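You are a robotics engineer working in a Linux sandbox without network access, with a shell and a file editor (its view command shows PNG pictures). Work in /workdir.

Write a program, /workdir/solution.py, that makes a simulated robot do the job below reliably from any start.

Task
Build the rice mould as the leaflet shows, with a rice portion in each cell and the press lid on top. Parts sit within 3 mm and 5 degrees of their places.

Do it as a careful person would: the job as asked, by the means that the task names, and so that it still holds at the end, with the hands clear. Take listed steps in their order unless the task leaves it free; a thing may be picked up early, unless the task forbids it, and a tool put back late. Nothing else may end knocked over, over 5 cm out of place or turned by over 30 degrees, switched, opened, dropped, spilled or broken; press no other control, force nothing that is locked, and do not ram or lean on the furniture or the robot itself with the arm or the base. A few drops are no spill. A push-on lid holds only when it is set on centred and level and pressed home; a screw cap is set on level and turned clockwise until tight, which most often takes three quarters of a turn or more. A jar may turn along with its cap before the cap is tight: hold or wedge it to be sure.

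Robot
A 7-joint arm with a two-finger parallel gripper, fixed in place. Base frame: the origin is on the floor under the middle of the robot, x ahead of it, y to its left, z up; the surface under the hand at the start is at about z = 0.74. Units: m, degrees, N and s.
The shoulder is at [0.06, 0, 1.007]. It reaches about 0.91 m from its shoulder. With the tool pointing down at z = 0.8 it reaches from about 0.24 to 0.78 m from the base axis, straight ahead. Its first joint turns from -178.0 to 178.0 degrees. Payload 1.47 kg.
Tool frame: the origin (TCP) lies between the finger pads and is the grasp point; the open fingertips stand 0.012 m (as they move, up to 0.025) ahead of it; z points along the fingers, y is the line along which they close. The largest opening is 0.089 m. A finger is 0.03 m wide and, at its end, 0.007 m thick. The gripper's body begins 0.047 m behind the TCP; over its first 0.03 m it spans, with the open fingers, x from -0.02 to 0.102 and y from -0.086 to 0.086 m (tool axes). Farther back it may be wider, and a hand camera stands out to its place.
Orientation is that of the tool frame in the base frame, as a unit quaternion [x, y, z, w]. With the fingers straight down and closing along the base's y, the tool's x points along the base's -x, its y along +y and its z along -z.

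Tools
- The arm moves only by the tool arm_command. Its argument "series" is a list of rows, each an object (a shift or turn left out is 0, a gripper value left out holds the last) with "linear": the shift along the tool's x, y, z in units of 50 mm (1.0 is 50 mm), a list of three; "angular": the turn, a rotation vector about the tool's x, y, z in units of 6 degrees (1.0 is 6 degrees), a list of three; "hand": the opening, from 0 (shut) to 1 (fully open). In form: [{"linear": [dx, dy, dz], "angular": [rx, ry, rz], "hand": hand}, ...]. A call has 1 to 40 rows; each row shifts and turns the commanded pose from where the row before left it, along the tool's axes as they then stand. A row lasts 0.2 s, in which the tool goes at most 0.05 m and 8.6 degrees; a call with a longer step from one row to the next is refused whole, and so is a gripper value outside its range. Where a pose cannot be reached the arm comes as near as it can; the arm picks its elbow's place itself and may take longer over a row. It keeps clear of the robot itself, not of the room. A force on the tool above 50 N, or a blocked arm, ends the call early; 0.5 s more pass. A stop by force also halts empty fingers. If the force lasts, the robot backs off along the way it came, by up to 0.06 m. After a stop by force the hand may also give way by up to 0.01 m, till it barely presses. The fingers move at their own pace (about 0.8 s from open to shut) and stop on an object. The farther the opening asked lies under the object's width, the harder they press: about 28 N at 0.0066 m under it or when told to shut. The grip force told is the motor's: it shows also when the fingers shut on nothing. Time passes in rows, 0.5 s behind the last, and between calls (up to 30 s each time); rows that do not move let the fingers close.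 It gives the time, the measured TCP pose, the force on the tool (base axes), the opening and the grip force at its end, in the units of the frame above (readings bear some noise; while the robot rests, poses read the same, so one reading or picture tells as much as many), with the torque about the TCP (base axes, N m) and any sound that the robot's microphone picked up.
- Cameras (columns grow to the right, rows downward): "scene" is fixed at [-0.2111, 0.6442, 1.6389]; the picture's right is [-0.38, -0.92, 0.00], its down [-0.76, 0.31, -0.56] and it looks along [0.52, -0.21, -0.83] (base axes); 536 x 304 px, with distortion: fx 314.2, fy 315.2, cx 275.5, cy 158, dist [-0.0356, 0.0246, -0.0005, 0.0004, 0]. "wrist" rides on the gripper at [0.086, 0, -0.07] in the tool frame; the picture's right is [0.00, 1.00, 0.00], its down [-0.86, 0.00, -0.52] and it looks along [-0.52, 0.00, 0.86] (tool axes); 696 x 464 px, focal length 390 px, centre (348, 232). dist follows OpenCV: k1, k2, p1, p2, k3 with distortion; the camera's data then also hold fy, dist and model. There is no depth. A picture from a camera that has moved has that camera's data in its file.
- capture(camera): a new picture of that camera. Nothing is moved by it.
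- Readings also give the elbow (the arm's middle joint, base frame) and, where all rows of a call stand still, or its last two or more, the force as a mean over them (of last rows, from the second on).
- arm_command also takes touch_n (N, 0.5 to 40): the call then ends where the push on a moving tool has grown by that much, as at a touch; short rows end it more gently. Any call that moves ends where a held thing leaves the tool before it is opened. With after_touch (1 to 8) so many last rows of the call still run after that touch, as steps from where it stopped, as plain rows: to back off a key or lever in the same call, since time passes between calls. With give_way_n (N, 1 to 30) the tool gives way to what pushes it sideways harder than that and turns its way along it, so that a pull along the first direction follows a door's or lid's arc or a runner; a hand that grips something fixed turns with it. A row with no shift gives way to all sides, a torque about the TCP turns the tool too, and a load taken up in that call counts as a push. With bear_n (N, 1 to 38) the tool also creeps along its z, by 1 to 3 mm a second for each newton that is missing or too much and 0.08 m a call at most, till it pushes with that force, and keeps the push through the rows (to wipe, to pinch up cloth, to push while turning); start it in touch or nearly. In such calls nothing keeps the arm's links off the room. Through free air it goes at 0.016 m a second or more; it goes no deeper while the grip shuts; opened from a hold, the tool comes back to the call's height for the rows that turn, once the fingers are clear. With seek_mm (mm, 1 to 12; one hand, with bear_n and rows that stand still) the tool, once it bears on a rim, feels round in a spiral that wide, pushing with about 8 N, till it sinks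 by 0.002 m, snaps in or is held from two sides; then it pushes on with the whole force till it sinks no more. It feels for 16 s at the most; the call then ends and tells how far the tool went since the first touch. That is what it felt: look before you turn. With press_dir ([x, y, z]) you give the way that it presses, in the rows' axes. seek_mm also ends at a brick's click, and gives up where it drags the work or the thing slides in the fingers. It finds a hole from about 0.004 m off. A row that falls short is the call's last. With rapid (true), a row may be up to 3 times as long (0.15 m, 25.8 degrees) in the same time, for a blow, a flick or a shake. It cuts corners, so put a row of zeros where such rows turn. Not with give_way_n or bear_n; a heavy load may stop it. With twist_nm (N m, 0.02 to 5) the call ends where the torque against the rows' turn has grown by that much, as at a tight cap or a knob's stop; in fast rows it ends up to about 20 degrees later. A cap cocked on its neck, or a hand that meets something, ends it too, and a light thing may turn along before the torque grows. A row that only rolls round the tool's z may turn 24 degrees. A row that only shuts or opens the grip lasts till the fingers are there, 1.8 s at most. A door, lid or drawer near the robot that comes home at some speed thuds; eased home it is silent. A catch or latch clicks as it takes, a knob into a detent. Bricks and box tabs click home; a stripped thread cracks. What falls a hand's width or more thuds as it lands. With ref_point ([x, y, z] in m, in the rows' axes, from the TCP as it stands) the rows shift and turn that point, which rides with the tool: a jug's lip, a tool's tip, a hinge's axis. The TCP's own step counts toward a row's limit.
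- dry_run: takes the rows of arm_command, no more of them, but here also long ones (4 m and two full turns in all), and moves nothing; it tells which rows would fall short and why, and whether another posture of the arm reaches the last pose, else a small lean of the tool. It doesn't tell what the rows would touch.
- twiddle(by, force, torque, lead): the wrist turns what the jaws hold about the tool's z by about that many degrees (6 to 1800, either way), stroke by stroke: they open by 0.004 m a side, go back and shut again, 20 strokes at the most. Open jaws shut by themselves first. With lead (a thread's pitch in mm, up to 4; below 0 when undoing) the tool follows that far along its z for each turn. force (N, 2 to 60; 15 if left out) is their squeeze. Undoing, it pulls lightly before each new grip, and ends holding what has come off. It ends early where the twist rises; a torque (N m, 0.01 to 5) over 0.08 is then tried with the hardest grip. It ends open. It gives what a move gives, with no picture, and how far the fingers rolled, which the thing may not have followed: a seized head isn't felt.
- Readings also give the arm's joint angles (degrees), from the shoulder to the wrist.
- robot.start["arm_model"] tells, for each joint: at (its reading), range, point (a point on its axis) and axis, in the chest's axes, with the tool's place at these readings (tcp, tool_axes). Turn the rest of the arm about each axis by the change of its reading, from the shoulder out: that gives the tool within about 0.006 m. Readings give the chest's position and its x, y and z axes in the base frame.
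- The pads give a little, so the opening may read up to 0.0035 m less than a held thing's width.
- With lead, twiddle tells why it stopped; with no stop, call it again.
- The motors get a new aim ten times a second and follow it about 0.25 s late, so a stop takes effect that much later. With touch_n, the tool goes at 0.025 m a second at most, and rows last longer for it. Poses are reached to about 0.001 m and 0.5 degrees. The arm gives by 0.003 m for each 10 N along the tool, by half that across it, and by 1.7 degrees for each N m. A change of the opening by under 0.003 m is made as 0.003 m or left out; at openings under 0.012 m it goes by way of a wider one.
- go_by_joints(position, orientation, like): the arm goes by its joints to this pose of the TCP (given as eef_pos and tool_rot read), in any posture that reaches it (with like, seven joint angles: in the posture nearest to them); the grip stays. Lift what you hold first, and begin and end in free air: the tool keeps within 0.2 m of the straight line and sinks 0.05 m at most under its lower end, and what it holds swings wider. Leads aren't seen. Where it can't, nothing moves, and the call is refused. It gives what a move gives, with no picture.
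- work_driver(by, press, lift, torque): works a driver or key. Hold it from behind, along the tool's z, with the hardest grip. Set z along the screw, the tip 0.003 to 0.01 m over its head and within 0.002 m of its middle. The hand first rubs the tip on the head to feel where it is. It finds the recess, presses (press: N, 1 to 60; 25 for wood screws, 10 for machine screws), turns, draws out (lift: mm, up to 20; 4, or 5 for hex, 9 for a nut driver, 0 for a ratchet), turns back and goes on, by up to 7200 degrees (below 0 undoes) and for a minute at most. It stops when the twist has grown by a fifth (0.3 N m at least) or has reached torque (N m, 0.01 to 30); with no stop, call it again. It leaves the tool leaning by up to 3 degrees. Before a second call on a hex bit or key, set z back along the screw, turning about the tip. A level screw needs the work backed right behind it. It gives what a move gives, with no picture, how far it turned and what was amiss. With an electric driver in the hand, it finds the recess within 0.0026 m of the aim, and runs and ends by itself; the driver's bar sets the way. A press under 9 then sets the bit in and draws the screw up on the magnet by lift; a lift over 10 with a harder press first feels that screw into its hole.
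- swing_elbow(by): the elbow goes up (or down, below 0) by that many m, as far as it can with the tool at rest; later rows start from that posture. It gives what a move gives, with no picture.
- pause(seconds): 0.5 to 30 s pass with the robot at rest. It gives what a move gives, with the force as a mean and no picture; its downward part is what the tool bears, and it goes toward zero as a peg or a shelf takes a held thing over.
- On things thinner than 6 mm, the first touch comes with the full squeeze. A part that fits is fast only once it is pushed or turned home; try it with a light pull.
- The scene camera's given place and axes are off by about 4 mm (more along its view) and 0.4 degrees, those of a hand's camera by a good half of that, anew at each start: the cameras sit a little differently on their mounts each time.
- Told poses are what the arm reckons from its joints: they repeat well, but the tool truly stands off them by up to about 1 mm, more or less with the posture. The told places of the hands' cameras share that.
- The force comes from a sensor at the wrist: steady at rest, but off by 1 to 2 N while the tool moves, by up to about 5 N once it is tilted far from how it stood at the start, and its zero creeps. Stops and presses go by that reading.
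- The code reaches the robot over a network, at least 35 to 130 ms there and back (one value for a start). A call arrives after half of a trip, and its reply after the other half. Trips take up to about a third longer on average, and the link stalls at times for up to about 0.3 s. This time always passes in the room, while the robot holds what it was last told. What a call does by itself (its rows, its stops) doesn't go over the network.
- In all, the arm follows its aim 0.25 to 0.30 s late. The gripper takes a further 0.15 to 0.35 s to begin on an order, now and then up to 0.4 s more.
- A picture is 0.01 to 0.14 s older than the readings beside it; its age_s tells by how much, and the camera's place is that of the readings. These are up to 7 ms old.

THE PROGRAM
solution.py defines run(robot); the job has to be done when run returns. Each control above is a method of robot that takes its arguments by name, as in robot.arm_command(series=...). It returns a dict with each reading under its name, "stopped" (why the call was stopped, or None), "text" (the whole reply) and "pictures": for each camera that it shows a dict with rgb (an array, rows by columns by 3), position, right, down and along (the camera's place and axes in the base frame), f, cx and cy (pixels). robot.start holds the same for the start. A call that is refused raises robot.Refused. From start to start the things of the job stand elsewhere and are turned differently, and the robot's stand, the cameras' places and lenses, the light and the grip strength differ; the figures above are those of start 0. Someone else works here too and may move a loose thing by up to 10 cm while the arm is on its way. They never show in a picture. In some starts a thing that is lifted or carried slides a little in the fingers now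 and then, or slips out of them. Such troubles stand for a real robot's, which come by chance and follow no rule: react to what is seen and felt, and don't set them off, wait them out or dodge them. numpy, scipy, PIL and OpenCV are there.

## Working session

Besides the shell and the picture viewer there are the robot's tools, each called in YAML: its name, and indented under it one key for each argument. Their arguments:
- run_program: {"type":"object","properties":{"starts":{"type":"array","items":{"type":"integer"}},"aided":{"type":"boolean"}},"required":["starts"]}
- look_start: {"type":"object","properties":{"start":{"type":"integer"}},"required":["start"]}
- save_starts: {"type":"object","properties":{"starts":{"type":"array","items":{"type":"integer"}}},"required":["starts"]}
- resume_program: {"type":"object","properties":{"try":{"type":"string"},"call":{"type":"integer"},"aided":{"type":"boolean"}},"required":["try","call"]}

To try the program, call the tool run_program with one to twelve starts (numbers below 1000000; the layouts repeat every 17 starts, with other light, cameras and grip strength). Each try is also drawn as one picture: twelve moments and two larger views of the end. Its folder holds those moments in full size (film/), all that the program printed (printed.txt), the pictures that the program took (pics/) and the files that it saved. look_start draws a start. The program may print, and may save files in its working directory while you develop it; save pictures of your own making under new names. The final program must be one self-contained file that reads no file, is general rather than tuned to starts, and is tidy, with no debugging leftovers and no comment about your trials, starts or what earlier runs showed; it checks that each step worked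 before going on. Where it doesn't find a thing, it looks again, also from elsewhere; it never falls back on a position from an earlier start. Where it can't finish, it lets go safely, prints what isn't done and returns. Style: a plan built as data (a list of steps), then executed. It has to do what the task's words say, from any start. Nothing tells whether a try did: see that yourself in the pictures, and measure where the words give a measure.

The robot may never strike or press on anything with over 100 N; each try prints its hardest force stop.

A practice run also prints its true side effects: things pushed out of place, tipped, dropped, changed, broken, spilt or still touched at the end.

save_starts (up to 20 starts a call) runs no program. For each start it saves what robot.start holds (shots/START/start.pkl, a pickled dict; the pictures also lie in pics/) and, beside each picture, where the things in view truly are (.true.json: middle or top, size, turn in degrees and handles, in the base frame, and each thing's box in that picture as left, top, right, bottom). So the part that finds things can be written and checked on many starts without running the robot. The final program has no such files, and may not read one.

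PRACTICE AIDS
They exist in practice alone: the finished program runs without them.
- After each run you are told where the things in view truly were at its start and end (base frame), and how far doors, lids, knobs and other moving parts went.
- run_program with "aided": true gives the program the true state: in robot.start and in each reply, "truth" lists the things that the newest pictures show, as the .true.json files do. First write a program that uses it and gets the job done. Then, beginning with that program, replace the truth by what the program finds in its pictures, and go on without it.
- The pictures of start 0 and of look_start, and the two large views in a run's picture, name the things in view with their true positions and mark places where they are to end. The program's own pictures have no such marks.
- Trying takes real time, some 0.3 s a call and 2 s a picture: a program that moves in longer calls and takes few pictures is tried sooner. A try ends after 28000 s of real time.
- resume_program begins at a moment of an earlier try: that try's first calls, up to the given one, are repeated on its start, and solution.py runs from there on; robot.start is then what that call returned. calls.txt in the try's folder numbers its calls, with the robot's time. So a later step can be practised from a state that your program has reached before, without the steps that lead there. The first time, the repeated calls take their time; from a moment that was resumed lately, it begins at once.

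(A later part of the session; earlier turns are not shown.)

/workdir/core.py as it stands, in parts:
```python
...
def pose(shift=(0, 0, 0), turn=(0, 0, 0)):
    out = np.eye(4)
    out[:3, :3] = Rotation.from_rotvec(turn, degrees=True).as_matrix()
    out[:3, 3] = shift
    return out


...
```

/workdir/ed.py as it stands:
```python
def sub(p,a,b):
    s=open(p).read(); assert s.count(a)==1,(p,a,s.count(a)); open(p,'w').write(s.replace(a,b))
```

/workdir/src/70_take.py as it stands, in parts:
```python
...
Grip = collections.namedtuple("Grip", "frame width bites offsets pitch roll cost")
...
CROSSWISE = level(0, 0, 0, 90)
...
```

```bash
cd /workdir && ls && cp final_041.py solution.py && diff -r src src_ctx8; wc -l src/*.py
```

```text
base.py
chk.sh
core.py
dev.py
e1.py
e2.py
e3.py
e4.py
ed.py
exp_head.py
fin.sh
final_027.py
final_033.py
final_041.py
m_a.png
m_b.png
mk.sh
mkres.py
mont.py
o.png
o1.txt
o2.txt
old_solution_014.py
pics
pics_at.py
replay.py
runs
shots
sol_before_wrap.py
solution.py
src
src_ctx5
src_ctx7
src_ctx8
start0
t_127.py
t_146.py
t_51.py
t_c2.py
t_cal.py
t_cal2.py
t_cal3.py
t_col.py
t_end.py
t_f.py
t_false.py
t_find.py
t_flat.py
t_h.py
t_inh.py
t_lid.py
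t_lid2.py
t_off.py
t_placed.py
t_plan.py
t_r2.py
t_r3.py
t_r4.py
t_rack.py
t_raise.py
t_raise2.py
t_raise3.py
t_rd.py
t_reach.py
t_rice.py
t_ricelog.py
t_stray.py
t_stray2.py
t_v.py
t_w.py
t_w2.py
tr.sh
v
wrap.py
x_cross.py
x_drop.py
x_drop2.py
x_dropw.py
x_move.py
x_poke.py
x_res.py
x_rice.py
x_survey.py
x_wall.py
x_wall2.py
diff -r src/70_take.py src_ctx8/70_take.py
16c16
<     "rice": [Grip(CROSSWISE, 0.051, (0.023, 0.019), (0,), 36, 0, 0), Grip(pose(), 0.033, (0.019,), (0,), 30, 0, 40)],
---
>     "rice": [Grip(pose(), 0.033, (0.019,), (0,), 30, 5, 0), Grip(CROSSWISE, 0.051, (0.023, 0.019), (0,), 36, 5, 40)],
95c95
<                 note("grasp", OPT[0].replace(" ", "_"), "r %.3f" % joints.radius(part.frame[:3, 3]), *OPT[1:], "eye %.3f" % (inverse(grasp.held.frame) @ MOUNT)[2, 3])  #dev
---
>                 note("grasp", OPT[0].replace(" ", "_"), "r %.3f" % joints.radius(part.frame[:3, 3]), *OPT[1:])  #dev
diff -r src/80_steps.py src_ctx8/80_steps.py
19,22c19
<         if slide is None or abs(slide[0]) > 0.012:
<             return None
<         # A slide downward looks just like a small shift along the fingers' width, so only half of that is believed.
<         return held.frame @ pose(apply(grip.frame, slide - np.clip(slide / 2, -0.002, 0.002)))
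---
>         return None if slide is None or abs(slide[0]) > 0.012 else held.frame @ pose(apply(grip.frame, slide))
  110 src/10_head.py
  155 src/20_shapes.py
  312 src/30_view.py
  246 src/40_find.py
  212 src/50_arm.py
  311 src/60_bench.py
  308 src/70_take.py
  293 src/80_steps.py
 1947 total
```

```bash
cd /workdir && cat src/70_take.py
```

```text
# ---------------------------------------------------------------- taking a part

# A way to grip a part. Its frame lies in the middle of the top of what is gripped, with the fingers shutting along y.
# Then come the width between the pads, how deep the fingertips may bite, how far along x the grip may be,
# the greatest pitch and roll of the hand, and the cost of choosing this way.
Grip = collections.namedtuple("Grip", "frame width bites offsets pitch roll cost")
# A chosen grasp: the tool's pose in the loose part's frame as the fingers shut, their opening before,
# the part as it is then held in the tool's frame, and the place that it is bound for.
Grasp = collections.namedtuple("Grasp", "grip approach opening held place")
CROSSWISE = level(0, 0, 0, 90)
GRIPS = {
    "wall": [Grip(pose(), 0.012, (0.033, 0.027, 0.021),
                  (0, 0.02, -0.02, 0.04, -0.04, 0.07, -0.07, 0.10, -0.10), 30, 55, 0)],
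    "divider": [Grip(pose(), 0.004, (0.025, 0.020, 0.016), (0, 0.01, -0.01), 30, 45, 0)],
    "rice": [Grip(CROSSWISE, 0.051, (0.023, 0.019), (0,), 36, 0, 0), Grip(pose(), 0.033, (0.019,), (0,), 30, 0, 40)],
    "lid": [Grip(pose((0, 0, HANDLE[2])), 0.022, (0.024, 0.021, 0.018), (0, 0.025, -0.025), 30, 45, 0)],
    "flat wall": [Grip(pose(), 0.050, (0.010,), (0, 0.03, -0.03, 0.06, -0.06, 0.09, -0.09, 0.11, -0.11), 42, 0, 0)],
    "flat divider": [Grip(pose(), 0.040, (0.0035,), (0, 0.015, -0.015), 30, 0, 0),
                     Grip(CROSSWISE, 0.066, (0.0035,), (0, 0.008, -0.008, 0.015, -0.015), 0, 0, 5)],
}
SLACK = 0.015
LIGHT_SQUEEZE = 0.0025
GREATEST_LEAN = 57


def grasp_options(part, solids):
    """All grasps of a part that is read as one of these solids, the least slanted first.

    A hand that is rolled rolls the part along as it lifts, so the part is then held with no roll, but less deep.
    """
    options = [(grip.cost + 250 * abs(along) + 0.7 * abs(pitch) + abs(roll) + 700 * (grip.bites[0] - bite),
                solid, grip, along, pitch, roll, bite)
               for solid in solids for grip in GRIPS[solid.kind]
               for along, bite in itertools.product(grip.offsets, grip.bites)
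               for pitch in range(-grip.pitch, grip.pitch + 1, 6) for roll in range(-grip.roll, grip.roll + 1, 5)]
    for _, solid, grip, along, pitch, roll, bite in sorted(options, key=lambda option: option[0]):
        angles = np.radians([roll, pitch])
        (cos_roll, cos_pitch), (sin_roll, sin_pitch) = np.cos(angles), np.sin(angles)
        frame = solid.frame @ grip.frame
        kept = bite * cos_roll - grip.width * abs(sin_roll)
        upright = frame[2, :3] @ (sin_pitch, -sin_roll * cos_pitch, cos_roll * cos_pitch)
        if kept < 0.003 or upright < np.cos(np.radians(GREATEST_LEAN)):
            continue
        side, span = np.copysign(0.5, roll), grip.width * cos_roll + bite * abs(sin_roll)
        tips = fingertip(grip.width) * cos_pitch + 0.015 * abs(sin_pitch)
        slant = pose(turn=(0, pitch, 0)) @ DOWN
        tool = frame @ pose((along, -side * grip.width, -bite), (roll, 0, 0)) @ pose((0, side * span, tips)) @ slant
        hold = grip.frame @ pose((along, 0, tips - kept)) @ slant
        OPT[:] = [solid.kind, along, pitch, roll, bite, grip.width]  #dev
        approach = inverse(part.frame) @ tool
        yield [Grasp(grip, approach @ turn, span + SLACK, Part(solid.kind, inverse(hold @ turn)), None)
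               for turn in (np.eye(4), HALF_TURN)]


def lookout(bench, part, tool):
    """A pose behind the grasp pose from which the hand sees the part, or None if the arm cannot get to one."""
    long = part.name in ("wall", "lid")
    backs = ((0.06, 0, -0.09), (0.02, 0, -0.12), (-0.02, 0, -0.15)) * long + ((0, 0, -0.06), (0, 0, -0.09))
    # Rice portions run into each other in a flat view, so the camera stays high for them.
    hands = [level(*tool[:3, 3], yaw_of(tool)) @ DOWN] * int(part.kind == "rice" and tool[2, 0] < 0) + [tool]
    for there in (hand @ pose(back) for hand in hands for back in backs):
        if np.isfinite(bench.joints.strain(there, bench.drawn_in(bench.above(there)))):
            return there
    return None


def has_room(bench, tool, opening, obstacles):
    """Whether the hand and the wrist keep clear of the table and of these boxes."""
    hand = hand_boxes(tool, opening) + bench.joints.wrist_boxes(tool)
    return lowest(hand) > TABLE + 0.001 and clear_of(hand, obstacles, 0.001)


def choose_grasp(bench, part, solids, places, but=None):
    """The best grasp that is in reach and clear of all else, both here and at one of the places, or None."""
    joints, obstacles = bench.joints, bench.obstacles(but or part)
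    own = part.boxes()[:1] if part.kind == "lid" else []
    for pair in grasp_options(part, solids):
        choices = []
        for grasp in pair:
            tool = part.frame @ grasp.approach
            eye_height = (inverse(grasp.held.frame) @ MOUNT)[2, 3]
            if not (eye_height > (0.04 if grasp.held.kind in ("wall", "lid") else 0.02) and joints.near_enough(tool)
                    and clear_of(hand_boxes(pose(), 0)[-1:], grasp.held.boxes(), 0.006)
                    and has_room(bench, tool, grasp.opening, obstacles + own)
                    and has_room(bench, tool @ pose((0, 0, -0.06)), FULL_OPENING, obstacles)):
                continue
            for place, frame in places:
                there = frame @ inverse(grasp.held.frame)
                let_go_at = raised(there, 0.03 if part.kind == "rice" else 0.004)
                if has_room(bench, let_go_at, grasp.grip.width + SLACK, obstacles):
                    choices.append((joints.strain(tool, there), grasp._replace(place=place)))
        for strain, grasp in sorted(choices, key=lambda choice: choice[0]):
            if np.isfinite(strain) and lookout(bench, part, part.frame @ grasp.approach) is not None:
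                note("grasp", OPT[0].replace(" ", "_"), "r %.3f" % joints.radius(part.frame[:3, 3]), *OPT[1:], "eye %.3f" % (inverse(grasp.held.frame) @ MOUNT)[2, 3])  #dev
                return grasp
    return None


def confirm(bench, view, part):
    """Fit a loose part afresh in a close picture. False if it is not there."""
    old, others = part.frame, bench.standing(but=part)
    if part.kind == "rice":
        seen = [other for _, other in bench.findings(view, "rice")]
        bench.loose += [other for other in seen
                        if all(gap(other.frame, known.frame) > 0.025 for known in bench.spare("rice"))]
        for other in seen:
            turn = wrap(yaw_of(other.frame) - yaw_of(old), 180)
            if gap(other.frame, old) < 0.015 and abs(turn) < 25:
                part.frame = level(*other.frame[:3, 3], yaw_of(old) + turn)
                note("  confirm rice", show(inverse(old) @ part.frame), true_off(bench, part))  #dev
                return True
        return False
    if part.kind != "divider":
        if lean_of(part.frame) > 10:
            return fit([view], part, others, 0, (0.0003,) * 3 + (0.3,) * 3) > 0.55
        quality = fit([view], part, others, reach=0.006 if part.flat else 0.012)
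        note("  confirm %.2f" % quality, ends_match(view, part), show(inverse(old) @ part.frame), true_off(bench, part))  #dev
        return quality > (0.55 if part.name == "divider" or ends_match(view, part) else 0.8)
    quality = fit([view], part, others, 0.008, (0, 0.01, 0, 4.0, 0, 2.0), (1, 3))
    slide = divider_slide(view, part, ends=(-1,), spread=(0.02, 0.0001))
    note("  confirm %.2f" % quality, slide, show(inverse(old) @ part.frame), true_off(bench, Part("divider", part.frame @ pose(slide if slide is not None else (0, 0, 0)))))  #dev
    if quality < 0.55 or slide is None:
        return False
    part.frame = part.frame @ pose(slide)
    foot = (0, 0, -SIZE["divider"][2])
    shift = (apply(part.frame, foot) - apply(old, foot)) * (1, 1, 0)
    for rack in bench.spare("rack"):
        if rack.covers(old[:3, 3]):
            for other in [rack] + [other for other in bench.spare("divider") if other is not part and not other.flat]:
                other.frame = pose(shift) @ other.frame
    return True


def holds(bench):
    """Whether the fingers stand as they should on the part that was taken."""
    reading = bench.arm.reading
    return abs(reading["grip_width"] - bench.grasp.grip.width) < 0.0035 and reading["grasp_force"] > 1.0


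def take(bench, part, grasp):
    """Look at the part from close by, grip it and lift it."""
    arm = bench.arm
    bench.reached_for.append(part.frame)
    bench.fly(lookout(bench, part, part.frame @ grasp.approach), opening=FULL_OPENING)
    if not confirm(bench, arm.look(), part):
        dump(bench, part.name)  #dev
        bench.look_again(part.name, part.frame[:3, 3])
        raise Trouble(f"the {part.name} is not where it was")
    tool = part.frame @ grasp.approach
    before = tool @ pose((0, 0, -0.04))
    bench.go(before, opening=grasp.opening, rest=2)
    arm.rest()
    if arm.move(before, tool, step=0.005, touch_n=3 if part.name == "rice" else 5):
        bench.go(before)
        bench.look_again(part.name, part.frame[:3, 3])
        raise Trouble(f"the fingers met something on their way to the {part.name}")
    if grasp.held.kind == "flat divider":
        # A plate this thin is pinched with the fingertips on the floor; they reach farther as they shut.
        growth = fingertip(grasp.grip.width) - fingertip(grasp.opening)
        if arm.move(raised(tool, -growth - 0.004), step=0.001, touch_n=2):
            note("  floor", show(inverse(tool) @ arm.tool), growth, arm.reading["wrist_force"])  #dev
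            tool = raised(tool, arm.tool[2, 3] + growth - 0.0005 - tool[2, 3])
        bench.go(tool)
    arm.grip(grasp.grip.width - LIGHT_SQUEEZE if part.name == "rice" or grasp.held.flat else 0)
    note("  grip", arm.opening, arm.reading["grasp_force"], arm.reading["wrist_force"], show(inverse(tool) @ arm.tool))  #dev
    bench.loose.remove(part)
    bench.held, bench.grasp, bench.taken_at, bench.tries_in_hand = copy.copy(grasp.held), grasp, tool, 0
    bench.go(raised(tool, 0.03))
    if not holds(bench):
        raise Trouble(f"the {part.name} is not in the fingers")


def let_go(bench):
    """Open the fingers a little, draw them back and open them wide."""
    arm = bench.arm
    arm.grip(bench.grasp.grip.width + (0.007 if bench.held.kind == "rice" else SLACK))
    bench.held = None
    bench.go(raised(arm.goal, 0.05))
    bench.go(arm.goal, opening=FULL_OPENING, rest=4)


def set_down(bench, tool):
    """Lower the held part until it touches, with the tool at about that pose, and leave it there."""
    bench.fly(raised(tool, 0.025))
    bench.arm.move(raised(tool, -0.004), step=0.002, touch_n=3)
    part, = bench.carried(bench.arm.tool)
    let_go(bench)
    return part


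def put_back(bench):
    """Free the hand: a wall is stood on the middle of the base, any other part where it was taken."""
    if bench.held.kind == "wall":
        frames = [bench.base.frame @ level(0, 0, SIZE["wall"][2], turn) for turn in (0, 180)]
        frame = min(frames, key=lambda frame: bench.joints.strain(frame @ inverse(bench.held.frame)))
        set_down(bench, frame @ inverse(bench.held.frame))
        bench.loose.append(Part("wall", frame))
    else:
        part = set_down(bench, bench.taken_at)
        bench.look_again(part.name, part.frame[:3, 3])


def ledges(bench, part):
    """Places where a flat part can lie with a long edge out over a thing's side, as (that thing, pose on it)."""
    out = []
    for ledge in [bench.base] * (bench.missing("wall") > 0) + bench.spare("rack") + bench.spare("lid"):
        others = [box for other in bench.standing(but=part) for box in other.boxes()[other is ledge:]]
        for turn in (0, 90, 180, 270):
            length, width = SIZE[ledge.kind][:2][::-1 if turn % 180 else 1]
            for along in (0, -0.07, 0.07) if length > 0.2 and part.name == "divider" else (0,):
                on_it = level(0, 0, 0, turn) @ pose((along, width / 2 - 0.005, SIZE[part.kind][2]))
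                if clear_of(Part(part.kind, ledge.frame @ on_it).boxes(), others, 0.004):
                    out.append((ledge, on_it))

    def awkwardness(item):
        frame = item[0].frame @ item[1]
        return abs(wrap(yaw_of(frame) - 90 - bench.joints.bearing(frame[:3, 3]))) + 40 * (item[0].kind == "lid")

    return sorted(out, key=awkwardness)


def lay_on_ledge(bench, part, places):
    """Move a flat part to where a finger can get under it. Returns the part there, or None if there is no way."""
    for ledge, on_it in ledges(bench, part):
        laid = Part(part.kind, ledge.frame @ on_it)
        if not choose_grasp(bench, laid, laid.uprights()[:1], places, but=part):
            continue
        either_way = [(on_it @ turn, laid.frame @ turn) for turn in (np.eye(4), HALF_TURN)]
        grasp = choose_grasp(bench, part, [part], either_way)
        if grasp:
            note("  ledge", ledge.kind, show(on_it))  #dev
            take(bench, part, grasp)
            bench.fly(raised(ledge.frame @ grasp.place @ inverse(bench.held.frame), 0.09))
            view, seen = bench.arm.look(), Part(ledge.kind, ledge.frame)
            others = bench.carried(view.tool) + [other for other in bench.standing() if other is not ledge]
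            if fit([view], seen, others, reach=0.008) > 0.6:
                note("  ledge moved", show(inverse(ledge.frame) @ seen.frame))  #dev
                ledge.frame = seen.frame
            if not holds(bench):
                raise Trouble(f"the {part.name} has left the fingers")
            set_down(bench, ledge.frame @ grasp.place @ inverse(bench.held.frame))
            bench.loose.append(Part(part.kind, ledge.frame @ on_it))
            return bench.loose[-1]
    return None


def ways_out(bench, part):
    """Straight ways, as lists of shifts, along which a flat part can slide into the open without being stopped."""
    obstacles, ((frame, half),) = bench.obstacles(but=part), part.boxes()
    least = [min(clearance((frame, half), box), 0.002) - 0.0015 for box in obstacles]
    for length, heading in itertools.product((0.04, 0.07, 0.11), range(0, 360, 15)):
        end = length * level(0, 0, 0, yaw_of(frame) + heading)[:3, 0]
        way = [pose(shift) for shift in np.linspace(0 * end, end, 8)]
        in_reach = 0.3 < bench.joints.radius(frame[:3, 3] + end) < 0.7
        if (in_reach and clear_of([(way[-1] @ frame, half)], obstacles, 0.025)
                and all(clearance((shift @ frame, half), box) > room
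                        for shift in way for box, room in zip(obstacles, least))):
            yield way


def slide_out(bench, part):
    """Drag a flat part that lies hemmed in into the open, under the shut fingertips. Returns where to look for it."""
    arm, obstacles, top = bench.arm, bench.obstacles(but=part), part.frame[:3, 3]
    for way, lean in itertools.product(ways_out(bench, part), (0, 15, 30)):
        slants = [pose((0, 0, 0.004 * (lean > 0)), (0, pitch, 0)) @ DOWN for pitch in {lean, -lean}]
        tools = [level(*top, yaw) @ slant @ pose(-Z * fingertip(0)) for yaw in range(0, 360, 30) for slant in slants]
        choices = [(bench.joints.strain(tool, way[-1] @ tool), tool) for tool in tools
                   if all(has_room(bench, raised(shift @ tool, 0.003), 0, obstacles) for shift in way)]
        strain, tool = min(choices, key=lambda choice: choice[0], default=(np.inf, None))
        if np.isfinite(strain):
            note("  slide", show(way[-1]), show(tool))  #dev
            bench.fly(raised(tool, 0.02), opening=0)
            if arm.move(raised(tool, -0.008), step=0.002, touch_n=2):
                note("  on it", show(inverse(tool) @ arm.tool), arm.reading["wrist_force"])  #dev
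                arm.move(way[-1] @ arm.goal, step=0.004, bear_n=4, press_dir=(-arm.goal[2, :3]).tolist())
                note("  slid", show(arm.tool), arm.reading["wrist_force"])  #dev
            bench.go(raised(arm.goal, 0.03))
            return apply(way[-1], top)
    return top


def fetch(bench, name, indices):
    """Take a loose part of that name for one of these places: the easiest that can be had."""
    if not bench.spare(name):
        bench.look_again(name, (bench.spare("rack") + [bench.base])[0].frame[:3, 3] if name == "divider" else None)
    turns = (0,) if name == "wall" else (0, 180)
    places = [(index, bench.place(name, index) @ level(0, 0, 0, turn)) for index in indices for turn in turns]

    def rank(part):
        """What may lie in the way comes first; what was missed or lies crowded comes last."""
        in_way = part.flat or bench.base.covers(part.frame[:3, 3])
        missed = sum(gap(part.frame, frame) < 0.02 for frame in bench.reached_for)
        crowded = not clear_of(part.boxes(), bench.obstacles(but=part), 0.02)
        return not in_way, missed, crowded, bench.joints.radius(part.frame[:3, 3])

    for part in sorted(bench.spare(name), key=rank):
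        grasp = choose_grasp(bench, part, part.uprights(), places)
        if part.flat and not grasp:
            part = lay_on_ledge(bench, part, places)
            grasp = part and choose_grasp(bench, part, part.uprights(), places)
        if grasp:
            return take(bench, part, grasp)
    for part in bench.spare(name)[:1]:
        on_table = part.flat and lowest(part.boxes()) < TABLE + 0.005
        bench.look_again(name, slide_out(bench, part) if on_table else part.frame[:3, 3])
    raise Trouble(f"no {name} can be taken as it lies")
OPT = []  #dev
```

```bash
cd /workdir && cat src/80_steps.py
```

```text
# ---------------------------------------------------------------- putting a part in

# Where the hand stops to look on its way in: ahead of, beside and above its place.
STATIONS = {"wall": ((0.07, 0, 0.07), (0, 0, 0.02)), "divider": ((0, 0, 0.055),),
            "rice": ((0, 0, 0.06),), "lid": ((0, 0.13, 0.08),)}
# How deep each part goes into its fit, and the play of the lid's pads along the mould.
ENTRY = {"wall": GROOVE_DEPTH, "divider": SIZE["divider"][2], "lid": LID_PADS}
LID_PLAY = 0.0056


def hold_in(view, held, grip):
    """The true pose of a held part, which may have slid in the fingers. None if it is not made out."""
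    if held.kind == "rice":
        length, width, height = SIZE["rice"]
        span, rounding = (length, 0.01) if grip.width == width else (width, 0.015)
        middle = held.frame @ grip.frame @ pose(-Z * height / 2)
        slide = slide_of(view, "rice", middle, (span / 2, height / 2), rounding, (1,), (0.005, 0.0005))
        if slide is None or abs(slide[0]) > 0.012:
            return None
        # A slide downward looks just like a small shift along the fingers' width, so only half of that is believed.
        return held.frame @ pose(apply(grip.frame, slide - np.clip(slide / 2, -0.002, 0.002)))
    if held.kind == "divider":
        slide = divider_slide(view, held, ends=(1, -1), spread=(0.005, 0.005))
        if slide is None:
            return None
        held.frame = held.frame @ pose(slide)
        return held.frame if fit([view], held, (), 0, (0, 0.001, 0, 0.1, 0, 0.5)) > 0.4 else None
    if held.kind == "wall":
        turns, spread, search = (np.eye(4), HALF_TURN), (0.005, 0.001, 0.004, 0.1, 4.0, 0.5), (0, 2, 4)
        best, frame = 0.55, None
    else:
        # The lid's edges may not show against the base; it then goes by its grasp and by touch.
        turns, spread, search = (np.eye(4),), (0, 0.0002, 0.004, 0.1, 4.0, 0.3), (2, 4)
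        best, frame = 0.7, held.frame
    for slide in np.arange(0, grip.bites[0] + 0.002, 0.008):
        for turn in turns:
            part = Part(held.kind, raised(held.frame @ turn, -slide))
            quality = fit([view], part, (), 0.008, spread, search) - 3 * slide
            if quality > best:
                best, frame = quality, part.frame
        if best > 0.8:
            break
    note("  hold quality %.2f" % best)  #dev
    return frame


def check_hold(bench, view):
    name = bench.held.kind
    note("  inhand", bench.arm.opening, bench.arm.reading["grasp_force"], true_off(bench, bench.carried(view.tool)[0]))  #dev
    if not holds(bench):
        raise Trouble(f"the {name} has left the fingers")
    frame = hold_in(view, *bench.carried(view.tool), bench.grasp.grip)
    if frame is None:
        raise Trouble(f"the {name} does not sit in the fingers as it should")
    note("  held", show(inverse(view.tool @ bench.held.frame) @ frame), true_off(bench, Part(name, frame)))  #dev
    bench.held.frame = inverse(view.tool) @ frame


def tool_for(bench, index):
    """The tool pose that brings the held part to its place, the easier way round."""
    kind = bench.held.kind
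    turns = (0,) if kind == "wall" else (0, 180)
    tools = [bench.place(kind, index) @ level(0, 0, 0, turn) @ inverse(bench.held.frame) for turn in turns]
    return min(tools, key=bench.joints.strain)


def feel(bench, *targets, **options):
    """Move the held part until it touches something. Returns whether it did."""
    stopped = bench.arm.move(*targets, **options)
    if not holds(bench):
        raise Trouble(f"the {bench.held.kind} has left the fingers")
    return bool(stopped)


def seat(bench, tool):
    """Lower the held part into its fit, feeling round for it if it stands on the rim. Returns whether it went in."""
    arm, entry = bench.arm, ENTRY[bench.held.kind]
    feel(bench, raised(tool, entry + 0.004), step=0.005, touch_n=3)
    for size in (0, 0.0015, 0.003):
        if size:
            ring = ((0, 1), (0, -1), (1, -1), (1, 1), (-1, 1), (-1, -1), (0, 0))
            way = level(0, 0, 0, yaw_of(tool))[:3, :2]
            feel(bench, *[pose(size * way @ corner) @ arm.goal for corner in ring], step=0.0008, bear_n=4,
                 press_dir=(-arm.goal[2, :3]).tolist())
            feel(bench, raised(tool, arm.goal[2, 3] - tool[2, 3] + 0.001))
        feel(bench, raised(tool, -0.005), step=0.002, touch_n=3)
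        note("  seat", size, show(inverse(tool) @ arm.tool), arm.reading["wrist_force"], arm.reading["ft_torque"])  #dev
        if arm.tool[2, 3] < tool[2, 3] + min(0.4 * entry, 0.006):
            return True
        if arm.tool[2, 3] > tool[2, 3] + entry + 0.004:
            break
    return False


def centre_lid(bench):
    """The lid's pads have play between the dividers: feel for both ends of it and stop in the middle."""
    arm, along = bench.arm, bench.base.frame[:3, 0]
    middle, ends = raised(arm.goal, 0.002), []
    for sign in (1, -1):
        feel(bench, middle, step=0.002, rest=2)
        if feel(bench, pose(sign * (LID_PLAY + 0.003) * along) @ middle, step=0.0007, touch_n=2.5):
            ends.append((arm.tool - middle)[:3, 3] @ along)
    note("  centre", np.round(ends, 4))  #dev
    if len(ends) == 2 and abs(ends[0] - ends[1] - LID_PLAY) < 0.004:
        middle = pose(np.mean(ends) * along) @ middle
    feel(bench, middle, step=0.002, rest=2)
    feel(bench, raised(middle, -0.006), step=0.001, touch_n=2)


def put(bench):
    """Bring the held part to its place and let go of it."""
    arm, kind, index = bench.arm, bench.held.kind, bench.grasp.place
    for ahead, aside, height in STATIONS[kind]:
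        tool = tool_for(bench, index)
        bench.fly(pose(level(0, 0, 0, yaw_of(tool))[:3, :3] @ (ahead, aside, height)) @ tool)
        view = arm.look()
        check_hold(bench, view)
        bench.follow_base(view)
        if bench.walls_lean():
            raise Trouble("a wall leans in its groove")
    tool = tool_for(bench, index)
    if np.linalg.norm(turn_of(inverse(arm.goal) @ tool)) > 25:
        raise Trouble(f"the {kind} has to come in the other way round")
    if kind == "rice":
        tool = raised(tool, MOULD_TOP + 0.002 - lowest(finger_boxes(tool, bench.grasp.grip.width)))
        bench.go(raised(tool, 0.022))
        if feel(bench, tool, step=0.004, touch_n=2) and arm.tool[2, 3] > tool[2, 3] + 0.004:
            raise Trouble("the rice portion does not go in")
    elif kind == "lid":
        bench.go(raised(tool, 0.08))
        if not seat(bench, tool):
            raise Trouble("the lid does not go in")
        centre_lid(bench)
    elif not seat(bench, tool):
        bench.go(raised(arm.goal, ENTRY[kind] + 0.01))
        bench.find_base_again()
        raise Trouble(f"the {kind} does not go in")
    let_go(bench)


def verify(bench, kind, index):
    """Look at the place of a part that has left the hand, and note it as built in if it sits there."""
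    if kind == "lid":
        sides = [bench.base.frame @ level(0, 0, 0, turn) @ pose((0.03, 0, 0.2)) @ DOWN for turn in (90, -90)]
        bench.fly(min(sides, key=bench.joints.strain))
    view = bench.arm.look()
    if kind in ("divider", "rice"):
        bench.track(view)
    place, others = bench.place(kind, index), bench.standing()
    part = Part(kind, place)
    if kind == "rice":
        ridge = view.project(apply(place, [(x, y, -0.003) for x in (-0.012, 0, 0.012) for y in (-0.005, 0, 0.005)]))
        seen = view.sample(view.colour(kind), ridge).mean() > 0.6
        note("  check rice", view.sample(view.colour(kind), ridge).mean())  #dev
    elif kind == "divider":
        quality = fit([view], part, others, 0.003, (0, 0.002, 0, 0, 0, 2.0), (1,))
        slide = divider_slide(view, part, ends=(-1,), spread=(0.0001, 0.02))
        seen = quality > 0.6 and slide is not None
        part.frame = part.frame @ pose(slide if seen else (0, 0, 0))
        note("  check %.2f" % quality, show(inverse(place) @ part.frame))  #dev
    else:
        quality = fit([view], part, (), 0.012, (0.01, 0.01, 0.005, 0.2, 2.0, 3.0), (0, 1, 2))
        seen = quality > 0.6
        note("  check %.2f" % quality, show(inverse(place) @ part.frame))  #dev
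    off = inverse(place) @ part.frame
    note("  placed", true_off(bench, Part(kind, bench.base.frame @ place_of(kind, index))))  #dev
    if seen and np.abs(off[:3, 3]).max() < 0.0045 and np.linalg.norm(turn_of(off)) < 3:
        bench.built[kind, index] = place_of(kind, index)
        return
    if seen:
        bench.loose.append(part)
    else:
        bench.look_again(kind, place[:3, 3])
    raise Trouble(f"the {kind} does not sit in its place")


def right_walls(bench):
    """Pinch each wall by its top, so that one that leans in its groove stands upright again."""
    arm = bench.arm
    for index in (0, 1):
        place = bench.base.frame @ place_of("wall", index)
        tools = [place @ level(0, 0, fingertip(0.012) - 0.006, turn) @ DOWN for turn in (0, 180)]
        tool = min(tools, key=bench.joints.strain)
        bench.fly(raised(tool, 0.015), opening=0.03)
        if not arm.move(tool, step=0.003, touch_n=3):
            arm.grip(SIZE["wall"][1] + 0.001)
            arm.grip(0.03)
        bench.built["wall", index] = place_of("wall", index)
    bench.go(raised(arm.goal, 0.05), opening=FULL_OPENING)
    bench.follow_base(arm.look())


def true_off(bench, part):  #dev
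    truth = bench.arm.truth  #dev
    if not truth:  #dev
        return ""  #dev
    truth = truth["things"] if isinstance(truth, dict) else truth  #dev
    mid = apply(part.frame, (0, 0, 0.004 if part.kind == "lid" else -SIZE[part.kind][2] / 2))  #dev
    c = [t for t in truth if part.name in t["name"] and "rack" not in t["name"]]  #dev
    if not c:  #dev
        return "T none"  #dev
    t = min(c, key=lambda t: np.linalg.norm(t["centre"] - mid))  #dev
    d = (t["centre"] - mid) @ part.frame[:3, :3] * 1000  #dev
    return "T(%.1f %.1f %.1f yaw %.0f tilt %.0f)" % (*d, wrap(t["yaw"] + 90 * (part.name in ("rice", "divider")) - yaw_of(part.frame), 180), t["tilt"])  #dev
def dump(bench, kind):  #dev
    truth = bench.arm.truth or []  #dev
    truth = truth["things"] if isinstance(truth, dict) else truth  #dev
    note("  TRUTH", [(t["name"][-4:], t["centre"], t["yaw"], t["tilt"]) for t in truth if kind in t["name"]])  #dev


# ---------------------------------------------------------------- the plan

def measure_base(bench):
    """Find the base and use it to measure how the wrist camera sits."""
    found = bench.survey({"base": 1})
    if not found:
        raise Trouble("the base is not to be seen")
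    bench.arm.correction = calibrate(bench.look_round(found[0].frame[:3, 3], ROUND_THE_BASE), found[0])
    note("cal", show(bench.arm.correction), show(found[0].frame))  #dev
    bench.base = found[0]


def find_parts(bench):
    bench.restock({"wall": 2, "rack": 1, "rice": 3, "lid": 1})
    bench.loose += [divider for rack in bench.spare("rack") for divider in dividers_in(rack)]


def after_slip(bench):
    """The fingers have lost their part: see where it has gone. It may even have dropped into its place."""
    (part,), place = bench.carried(bench.arm.tool), bench.grasp.place
    note("LOST", part.kind, show(part.frame))  #dev
    bench.held = None
    bench.go(raised(bench.arm.goal, 0.03), opening=FULL_OPENING, rest=4)
    if not part.flat and gap(part.frame, bench.place(part.kind, place)) < 0.01:
        return verify(bench, part.kind, place)
    bench.look_again(part.name, part.frame[:3, 3])
    dump(bench, part.name)  #dev


def build(bench, name, indices, count):
    """Build in parts of that name, at these places, until so many of them sit there."""
    if bench.held and not holds(bench):
        after_slip(bench)
    if bench.held and (bench.tries_in_hand >= 2 or bench.held.flat or bench.walls_lean()):
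        put_back(bench)
    if bench.walls_lean():
        right_walls(bench)
    free = [index for index in indices if (name, index) not in bench.built]
    if len(indices) - len(free) < count:
        if not bench.held:
            fetch(bench, name, free)
        bench.tries_in_hand += 1
        put(bench)
        verify(bench, name, bench.grasp.place)


def clear_hand(bench):
    """Lay down what is still held and lift the open hand clear."""
    if bench.held and holds(bench):
        put_back(bench)
    bench.held = None
    bench.go(raised(bench.above(bench.arm.goal), 0.02), opening=FULL_OPENING)


PLAN = ([("find the base", measure_base, ()), ("find the parts", find_parts, ())]
        + [(f"wall {count}", build, ("wall", (0, 1), count)) for count in (1, 2)]
        + [(f"divider {index + 1}", build, ("divider", (index,), 1)) for index in (0, 5, 2, 3, 1, 4)]
        + [(f"rice portion {index + 1}", build, ("rice", (index,), 1)) for index in range(5)]
        + [("press lid", build, ("lid", (0,), 1))])


def attempt(robot, bench, name, step, arguments, tries):
    """Run a step until it works. Returns whether it did."""
    for _ in range(tries):
        try:
            step(bench, *arguments)
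            return True
        except (Trouble, robot.Refused) as trouble:
            print(f"{name}: {trouble}")
            note("TROUBLE", str(trouble)[:70])  #dev
    return False


def run(robot):
    bench = Bench(robot)
    for number, (name, step, arguments) in enumerate(PLAN):
        note("==", name)  #dev
        if not attempt(robot, bench, name, step, arguments, tries=7):
            print("Not done:", ", ".join(name for name, _, _ in PLAN[number:]))
            break
    attempt(robot, bench, "clear the hand", clear_hand, (), tries=3)
    print("END" + " " * 3000)  #dev
```

```bash
cd /workdir && cat src/10_head.py src/20_shapes.py; cat t_plan.py t_ricelog.py
```

```text
"""Build the rice mould: two walls, six dividers, five rice portions and the press lid.

Every part is found and measured with the wrist camera by fitting its known edges to the picture.
The plan is a list of steps; each step looks, acts and checks its result, and is tried again if it failed.
"""
import collections
import copy
import itertools

import cv2
import numpy as np
from scipy.ndimage import gaussian_filter1d, maximum_filter1d
from scipy.optimize import least_squares
from scipy.spatial.transform import Rotation

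# Lengths are in metres and angles in degrees. A part's frame lies in the middle of its top face,
# with x along its length and z up; a wall's slots open towards its -y.
TABLE = 0.74
BASE_TOP = TABLE + 0.026
MOULD_TOP = BASE_TOP + 0.040
GROOVE_Y, GROOVE_LENGTH, GROOVE_WIDTH, GROOVE_DEPTH = 0.035, 0.2622, 0.0138, 0.010
SLOT_X = 0.046 * (np.arange(6) - 2.5)
SLOT_WIDTH, SLOT_DEPTH = 0.0054, 0.005
CELL_X = 0.046 * (np.arange(5) - 2.0)
RACK_X = 0.036 * (np.arange(6) - 2.5)
SIZE = {
    "base": (0.296, 0.112, 0.026),
    "wall": (0.260, 0.012, 0.050),
    "divider": (0.066, 0.004, 0.040),
    "rack": (0.220, 0.080, 0.022),
    "rice": (0.051, 0.033, 0.033),
    "lid": (0.260, 0.082, 0.014),
    "flat wall": (0.260, 0.050, 0.012),
    "flat divider": (0.066, 0.040, 0.004),
}
COUNT = {"base": 1, "wall": 2, "divider": 6, "rack": 1, "rice": 5, "lid": 1}
SKIRT = (0.304, 0.120, 0.006)
HANDLE = (0.100, 0.022, 0.028)
LID_PADS = 0.006
FULL_OPENING = 0.0888
X, Y, Z = np.eye(3)


class Trouble(Exception):
    """Something did not go as it should; the step is begun again with a fresh look."""


# ---------------------------------------------------------------- poses (4 x 4 matrices)

def pose(shift=(0, 0, 0), turn=(0, 0, 0)):
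    out = np.eye(4)
    out[:3, :3] = Rotation.from_rotvec(turn, degrees=True).as_matrix()
    out[:3, 3] = shift
    return out


def level(x, y, z, yaw):
    return pose((x, y, z), (0, 0, yaw))


def inverse(frame):
    return np.linalg.inv(frame)


def apply(frame, points):
    return np.asarray(points) @ frame[:3, :3].T + frame[:3, 3]


def turn_of(frame):
    return Rotation.from_matrix(frame[:3, :3]).as_rotvec(degrees=True)


def yaw_of(frame):
    return np.degrees(np.arctan2(frame[1, 0], frame[0, 0]))


def lean_of(frame):
    """How far the frame's z stands off the plumb line, pointing up or down."""
    return np.degrees(np.arccos(min(abs(frame[2, 2]), 1.0)))


def wrap(angle, period=360.0):
    return (angle + period / 2) % period - period / 2


def raised(frame, height):
    return pose((0, 0, height)) @ frame


def gap(a, b):
    """Level distance between the origins of two frames."""
    return float(np.linalg.norm(a[:2, 3] - b[:2, 3]))


HALF_TURN = pose(turn=(0, 0, 180))
DOWN = pose(turn=(180, 0, 0))
MOUNT = pose((0.0856, 0, -0.0703), (0, -31.14, 0)) @ pose(turn=(0, 0, 90))


# Rings of places from which the table is searched: camera radius, height, lean of the hand, turns from straight ahead.
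SURVEY = [(0.52, 1.30, 29, (0, 30, -30)), (0.70, 1.15, 35, (18, -18, 0, 42, -42)), (0.42, 1.15, 28, (22, -22, 60, -60))]
# Close looks at one thing from three sides: turn of the hand, distance of the camera, lean of the hand.
ROUND_THE_BASE = ((110, 0.205, 5), (-110, 0.205, 5), (0, 0.29, 15))
ROUND_A_STRAY = ((110, 0.23, 0), (-110, 0.23, 0), (0, 0.27, 25))
ROUND_A_LONG_STRAY = ((110, 0.29, 5), (-110, 0.29, 5), (0, 0.32, 20))
CLOCK = [None]  #dev
def note(*a):  #dev
    print("%6.1f" % (CLOCK[0].reading["t"] if CLOCK[0] else 0), *a)  #dev
def show(f):  #dev
    return "[%.2f %.2f %.2f | %.2f %.2f %.2f]" % (*(f[:3, 3] * 1000), *turn_of(f))  #dev

# ---------------------------------------------------------------- shapes of the parts

# What an edge parts: wood or green from the table, a lit top from a hollow, a white or a brown top from anything.
WOOD, GREEN, LIT, WHITE, BROWN = range(5)
EDGE_POINT = np.dtype([("at", float, 3), ("along", float, 3), ("face", float, 3), ("side", float, 3),
                       ("look", int), ("outline", bool), ("round", float), ("weight", float)])


def edge(start, end, face, side, look, outline=False, rounding=0.0, step=0.004, weight=1.0):
    """Points on the edge between two faces. An outline edge counts only where it bounds the silhouette."""
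    start, end = np.array(start, float), np.array(end, float)
    length = np.linalg.norm(end - start)
    count = max(2, int(length / step))
    margin = min(0.002 / length, 0.35)
    points = np.zeros(count, EDGE_POINT)
    points["at"] = start + np.linspace(margin, 1 - margin, count)[:, None] * (end - start)
    points["along"], points["face"], points["side"] = (end - start) / length, face, side
    points["look"], points["outline"], points["round"], points["weight"] = look, outline, rounding, weight
    return points


def rim(corners, look, **options):
    """The edges of a top face, which lies to the left of the way from corner to corner."""
    corners = np.array([(x, y, 0.0) for x, y in corners])
    out = []
    for start, end in zip(corners, np.roll(corners, -1, axis=0)):
        side = np.cross(end - start, Z)
        short = np.linalg.norm(side) < 0.02
        out.append(edge(start, end, Z, side / np.linalg.norm(side), look, weight=2.0 if short else 1.0, **options))
    return out


def rectangle(length, width, x=0.0, y=0.0):
    return [(x + a * length / 2, y + b * width / 2) for a, b in ((-1, -1), (1, -1), (1, 1), (-1, 1))]


def box_outline(size, look, rounding, step):
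    half, middle = np.array(size) / 2 - rounding, -Z * size[2] / 2
    out = []
    for along, first, second in ((X, Y, Z), (Y, Z, X), (Z, X, Y)):
        for face in (first, -first):
            for side in (second, -second):
                at = middle + half * (face + side)
                out.append(edge(at - half * along, at + half * along, face, side, look, True, rounding, step))
    return out


def wall_corners():
    length, width, _ = np.array(SIZE["wall"]) / 2
    corners = [(-length, -width)]
    for x in SLOT_X:
        left, right, bottom = x - SLOT_WIDTH / 2, x + SLOT_WIDTH / 2, SLOT_DEPTH - width
        corners += [(left, -width), (left, bottom), (right, bottom), (right, -width)]
    return corners + [(length, -width), (length, width), (-length, width)]


def make_edges():
    grooves = [rim(rectangle(GROOVE_LENGTH, GROOVE_WIDTH, y=y)[::-1], LIT) for y in (-GROOVE_Y, GROOVE_Y)]
    edges = {
        "base": rim(rectangle(*SIZE["base"][:2]), WOOD, outline=True) + grooves[0] + grooves[1],
        "wall": rim(wall_corners(), WHITE),
        "divider": box_outline(SIZE["divider"], GREEN, 0.0007, 0.002),
        "rack": box_outline(SIZE["rack"], WOOD, 0.0005, 0.004),
        "lid": box_outline(SIZE["lid"], BROWN, 0.001, 0.004),
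        "flat wall": rim(rectangle(*SIZE["flat wall"][:2]), WHITE),
        "flat divider": box_outline(SIZE["flat divider"], GREEN, 0.0007, 0.002),
    }
    return {kind: np.concatenate(parts) for kind, parts in edges.items()}


EDGES = make_edges()
OUTLINES = {kind: np.concatenate(rim(rectangle(*SIZE[kind][:2]), WOOD))
            for kind in ("wall", "flat wall", "rack", "lid")}
OUTLINES["base"] = EDGES["base"]


class Part:
    """A part at a pose. A wall or divider that has fallen over is of a flat kind, with a broad face as its top."""

    def __init__(self, kind, frame):
        self.kind, self.frame = kind, frame
        self.name = kind.split()[-1]
        self.flat = self.name != kind

    def uprights(self):
        """The part itself, or a flat part read with either long edge as its top."""
        if not self.flat:
            return [self]
        _, height, thickness = SIZE[self.kind]
        edge_up = pose((0, height / 2, -thickness / 2), (-90, 0, 0))
        return [Part(self.name, self.frame @ turn @ edge_up) for turn in (np.eye(4), HALF_TURN)]

    def covers(self, point, margin=0.0):
        return bool(np.all(np.abs(apply(inverse(self.frame), point)[:2]) < np.array(SIZE[self.kind][:2]) / 2 + margin))

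    def boxes(self):
        """The solids of the part as (frame of the middle, half size)."""
        size = np.array(SIZE[self.kind])
        out = [(self.frame @ pose(-Z * size[2] / 2), size / 2)]
        if self.kind == "base":
            out.append((self.frame @ pose(-Z * (size[2] - SKIRT[2] / 2)), np.array(SKIRT) / 2))
        if self.kind == "lid":
            out.append((self.frame @ pose(Z * HANDLE[2] / 2), np.array(HANDLE) / 2))
            out.append((self.frame @ pose(-Z * (size[2] + LID_PADS / 2)), np.array([0.11, 0.027, LID_PADS / 2])))
        return out


def box_corners(frame, half):
    return apply(frame, np.array([(a, b, c) for a in (-1, 1) for b in (-1, 1) for c in (-1, 1)]) * half)


def fingertip(opening):
    """How far the fingertips stand ahead of the TCP: the fingers swing back as they open."""
    return float(np.interp(opening, [0, 0.013, 0.033, 0.053, 0.07, 0.089],
                           [0.0242, 0.0251, 0.0247, 0.022, 0.0183, 0.0122]))


def finger_boxes(tool, opening):
    """Tips, pads and links of the two fingers."""
    tip = fingertip(opening)
    out = []
    for sign in (-1, 1):
        for width, thickness, low, high in ((0.030, 0.007, 0, 0.018), (0.032, 0.014, 0.018, 0.045),
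                                            (0.036, 0.027, 0.043, 0.065)):
            middle = (0, sign * (opening + thickness) / 2, tip - (low + high) / 2)
            out.append((tool @ pose(middle), np.array([width, thickness, high - low]) / 2))
    return out


def hand_boxes(tool, opening):
    """The fingers, their links and the camera."""
    return finger_boxes(tool, opening) + [(tool @ pose((0, 0, -0.087)), np.array([0.022, 0.05 + 0.4 * opening, 0.04])),
                                          (tool @ pose((0.06, 0, -0.077)), np.array([0.044, 0.045, 0.03]))]


def clearance(first, second):
    """The gap between two boxes along the axis that parts them best; below zero where they overlap."""
    (frame_a, half_a), (frame_b, half_b) = first, second
    a, b = frame_a[:3, :3].T, frame_b[:3, :3].T
    axes = np.vstack([a, b, np.cross(a[:, None], b[None]).reshape(9, 3)])
    lengths = np.linalg.norm(axes, axis=1)
    axes = axes[lengths > 0.05] / lengths[lengths > 0.05, None]
    apart = np.abs(axes @ (frame_a - frame_b)[:3, 3])
    return float((apart - np.abs(axes @ a.T) @ half_a - np.abs(axes @ b.T) @ half_b).max())


def clear_of(boxes, obstacles, margin):
    """Whether all boxes keep that far from all obstacles."""
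    return all(np.linalg.norm((a[0] - b[0])[:3, 3]) > np.linalg.norm(a[1]) + np.linalg.norm(b[1]) + margin
               or clearance(a, b) > margin for a in boxes for b in obstacles)


def lowest(boxes):
    return min(box_corners(*box)[:, 2].min() for box in boxes)
import pickle,time,sys
from core import *
import core
from t_find import truth
class R: pass
def bench(n):
    r=R(); r.start=pickle.load(open(f'shots/{n}/start.pkl','rb')); b=Bench(r)
    for k,c,yaw in truth(n):
        z={'divider':0.792,'rice':0.777,'lid':0.76}.get(k,TABLE+SIZE[k][2]); p=Part(k,level(c[0],c[1],z,yaw))
        if k=='base': b.base=p
        else: b.loose.append(p)
    return b
if __name__=='__main__':
  for n in range(17):
    b=bench(n); out=[]
    core.note=lambda *a: out.append(a[1:]) if (any(a[3:6]) or 0.033 == a[7]) and a[1]==sys.argv[1] else None
    t0=time.time()
    for kind in ('wall','divider','rice','lid'):
        for i,p in enumerate(sorted([p for p in b.loose if p.kind==kind],key=lambda p:b.joints.radius(p.frame[:3,3]))):
            if not choose_grasp(b,p,[p],[(i,b.base.frame@place_of(kind,i)@level(0,0,0,t)) for t in ((0,) if kind=='wall' else (0,180))]): out.append(('NOWAY',kind))
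            b.loose.remove(p); b.built[kind,i]=place_of(kind,i)
    print(n,'%.1fs'%(time.time()-t0),' '.join(' '.join(map(str,o))+';' for o in out))
import glob,re,sys,numpy as np
rows=[]
T=r"T\((\S+) (\S+) (\S+) yaw (\S+) tilt (\S+)\)"
for f in sorted(glob.glob("runs/*/printed.txt")):
    n=int(f[5:8])
    if not int(sys.argv[1])<=n<=int(sys.argv[2]): continue
    cur=None;g=h=None
    for l in open(f):
        m=re.search(r"== (\w+)",l)
        if m: cur=m.group(1)
        if cur!="rice": continue
        m=re.search(r"grasp rice r (\S+) (\S+) (\S+) (\S+) (\S+) (\S+)",l)
        if m: g=[float(x) for x in m.groups()];h=None
        m=re.search(r"  held .*"+T,l)
        if m: h=[float(x) for x in m.groups()]
        m=re.search(r"placed "+T,l)
        if m and g and h: rows.append((f[5:-12],g,h,[float(x) for x in m.groups()]))
by={}
for r in rows: by.setdefault((r[1][5],abs(r[1][2])>0,abs(r[1][3])>0),[]).append(r)
for k,v in sorted(by.items()):
    a=np.array([r[3] for r in v]); d=np.linalg.norm(a[:,:2],axis=1)
    print("width,pitched,rolled",k,len(v),"mean",a[:,:2].mean(0).round(1),"sd",a[:,:2].std(0).round(1),"p50 %.1f max %.1f"%(np.median(d),d.max()))
    for r,dd in zip(v,d):
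        if dd>float(sys.argv[3]) or r[3][4]>3: print("     ",r[0],r[1],"held",r[2],"placed",r[3])
```

```bash
cd /workdir && cat ed.py mk.sh fin.sh chk.sh && python - <<'E'
from ed import sub
sub('src/70_take.py','''"rice": [Grip(CROSSWISE, 0.051, (0.023, 0.019), (0,), 36, 0, 0), Grip(pose(), 0.033, (0.019,), (0,), 30, 0, 40)],''','''"rice": [Grip(pose(), 0.033, (0.019,), (0,), 30, 5, 0), Grip(CROSSWISE, 0.051, (0.023, 0.019), (0,), 36, 5, 40)],''')
E
sh mk.sh; sed -i 's/if (any(a\[3:6\]) or 0.033 == a\[7\]) and/if (any(a[3:6]) or 0.033 != a[7]) and/' t_plan.py; OMP_NUM_THREADS=1 python t_plan.py rice
```

```text
def sub(p,a,b):
    s=open(p).read(); assert s.count(a)==1,(p,a,s.count(a)); open(p,'w').write(s.replace(a,b))
cat src/[0-9]*.py > core.py
sh mk.sh
python3 - <<'PY'
import re
text = "".join(l for l in open("core.py") if not l.rstrip().endswith("#dev"))
text = re.sub(r"\n+(# -{20,} [^\n]*)\n+", r"\n\n\n\1\n\n", text)
text = re.sub(r"\n{4,}", "\n\n\n", text).rstrip() + "\n"
open("solution.py", "w").write(text)
PY
# usage: sh chk.sh NNN
A=""; B=""
for d in runs/$1_start*; do A="$A $(ls $d/pics/*_wrist.png | tail -2 | head -1)"; B="$B $(ls $d/pics/*_wrist.png | tail -1)"; done
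python mont.py m_a.png 4 0.55 $A; python mont.py m_b.png 4 0.45 $B
0 0.5s rice r 0.724 0 -6 0 0.019 0.033 eye 0.086; rice r 0.734 0 0 -5 0.019 0.033 eye 0.079;
1 0.5s rice r 0.633 0 -6 0 0.019 0.033 eye 0.086;
2 0.5s 
3 0.4s 
4 0.4s 
5 0.5s 
6 0.7s 
7 0.4s 
8 0.4s 
9 0.7s 
10 0.4s rice r 0.742 0 -12 0 0.019 0.033 eye 0.095; rice r 0.757 0 -18 0 0.019 0.033 eye 0.102;
11 0.4s rice r 0.747 0 -12 0 0.019 0.033 eye 0.095;
12 0.4s 
13 0.4s 
14 0.4s 
15 0.5s 
16 0.5s 
```

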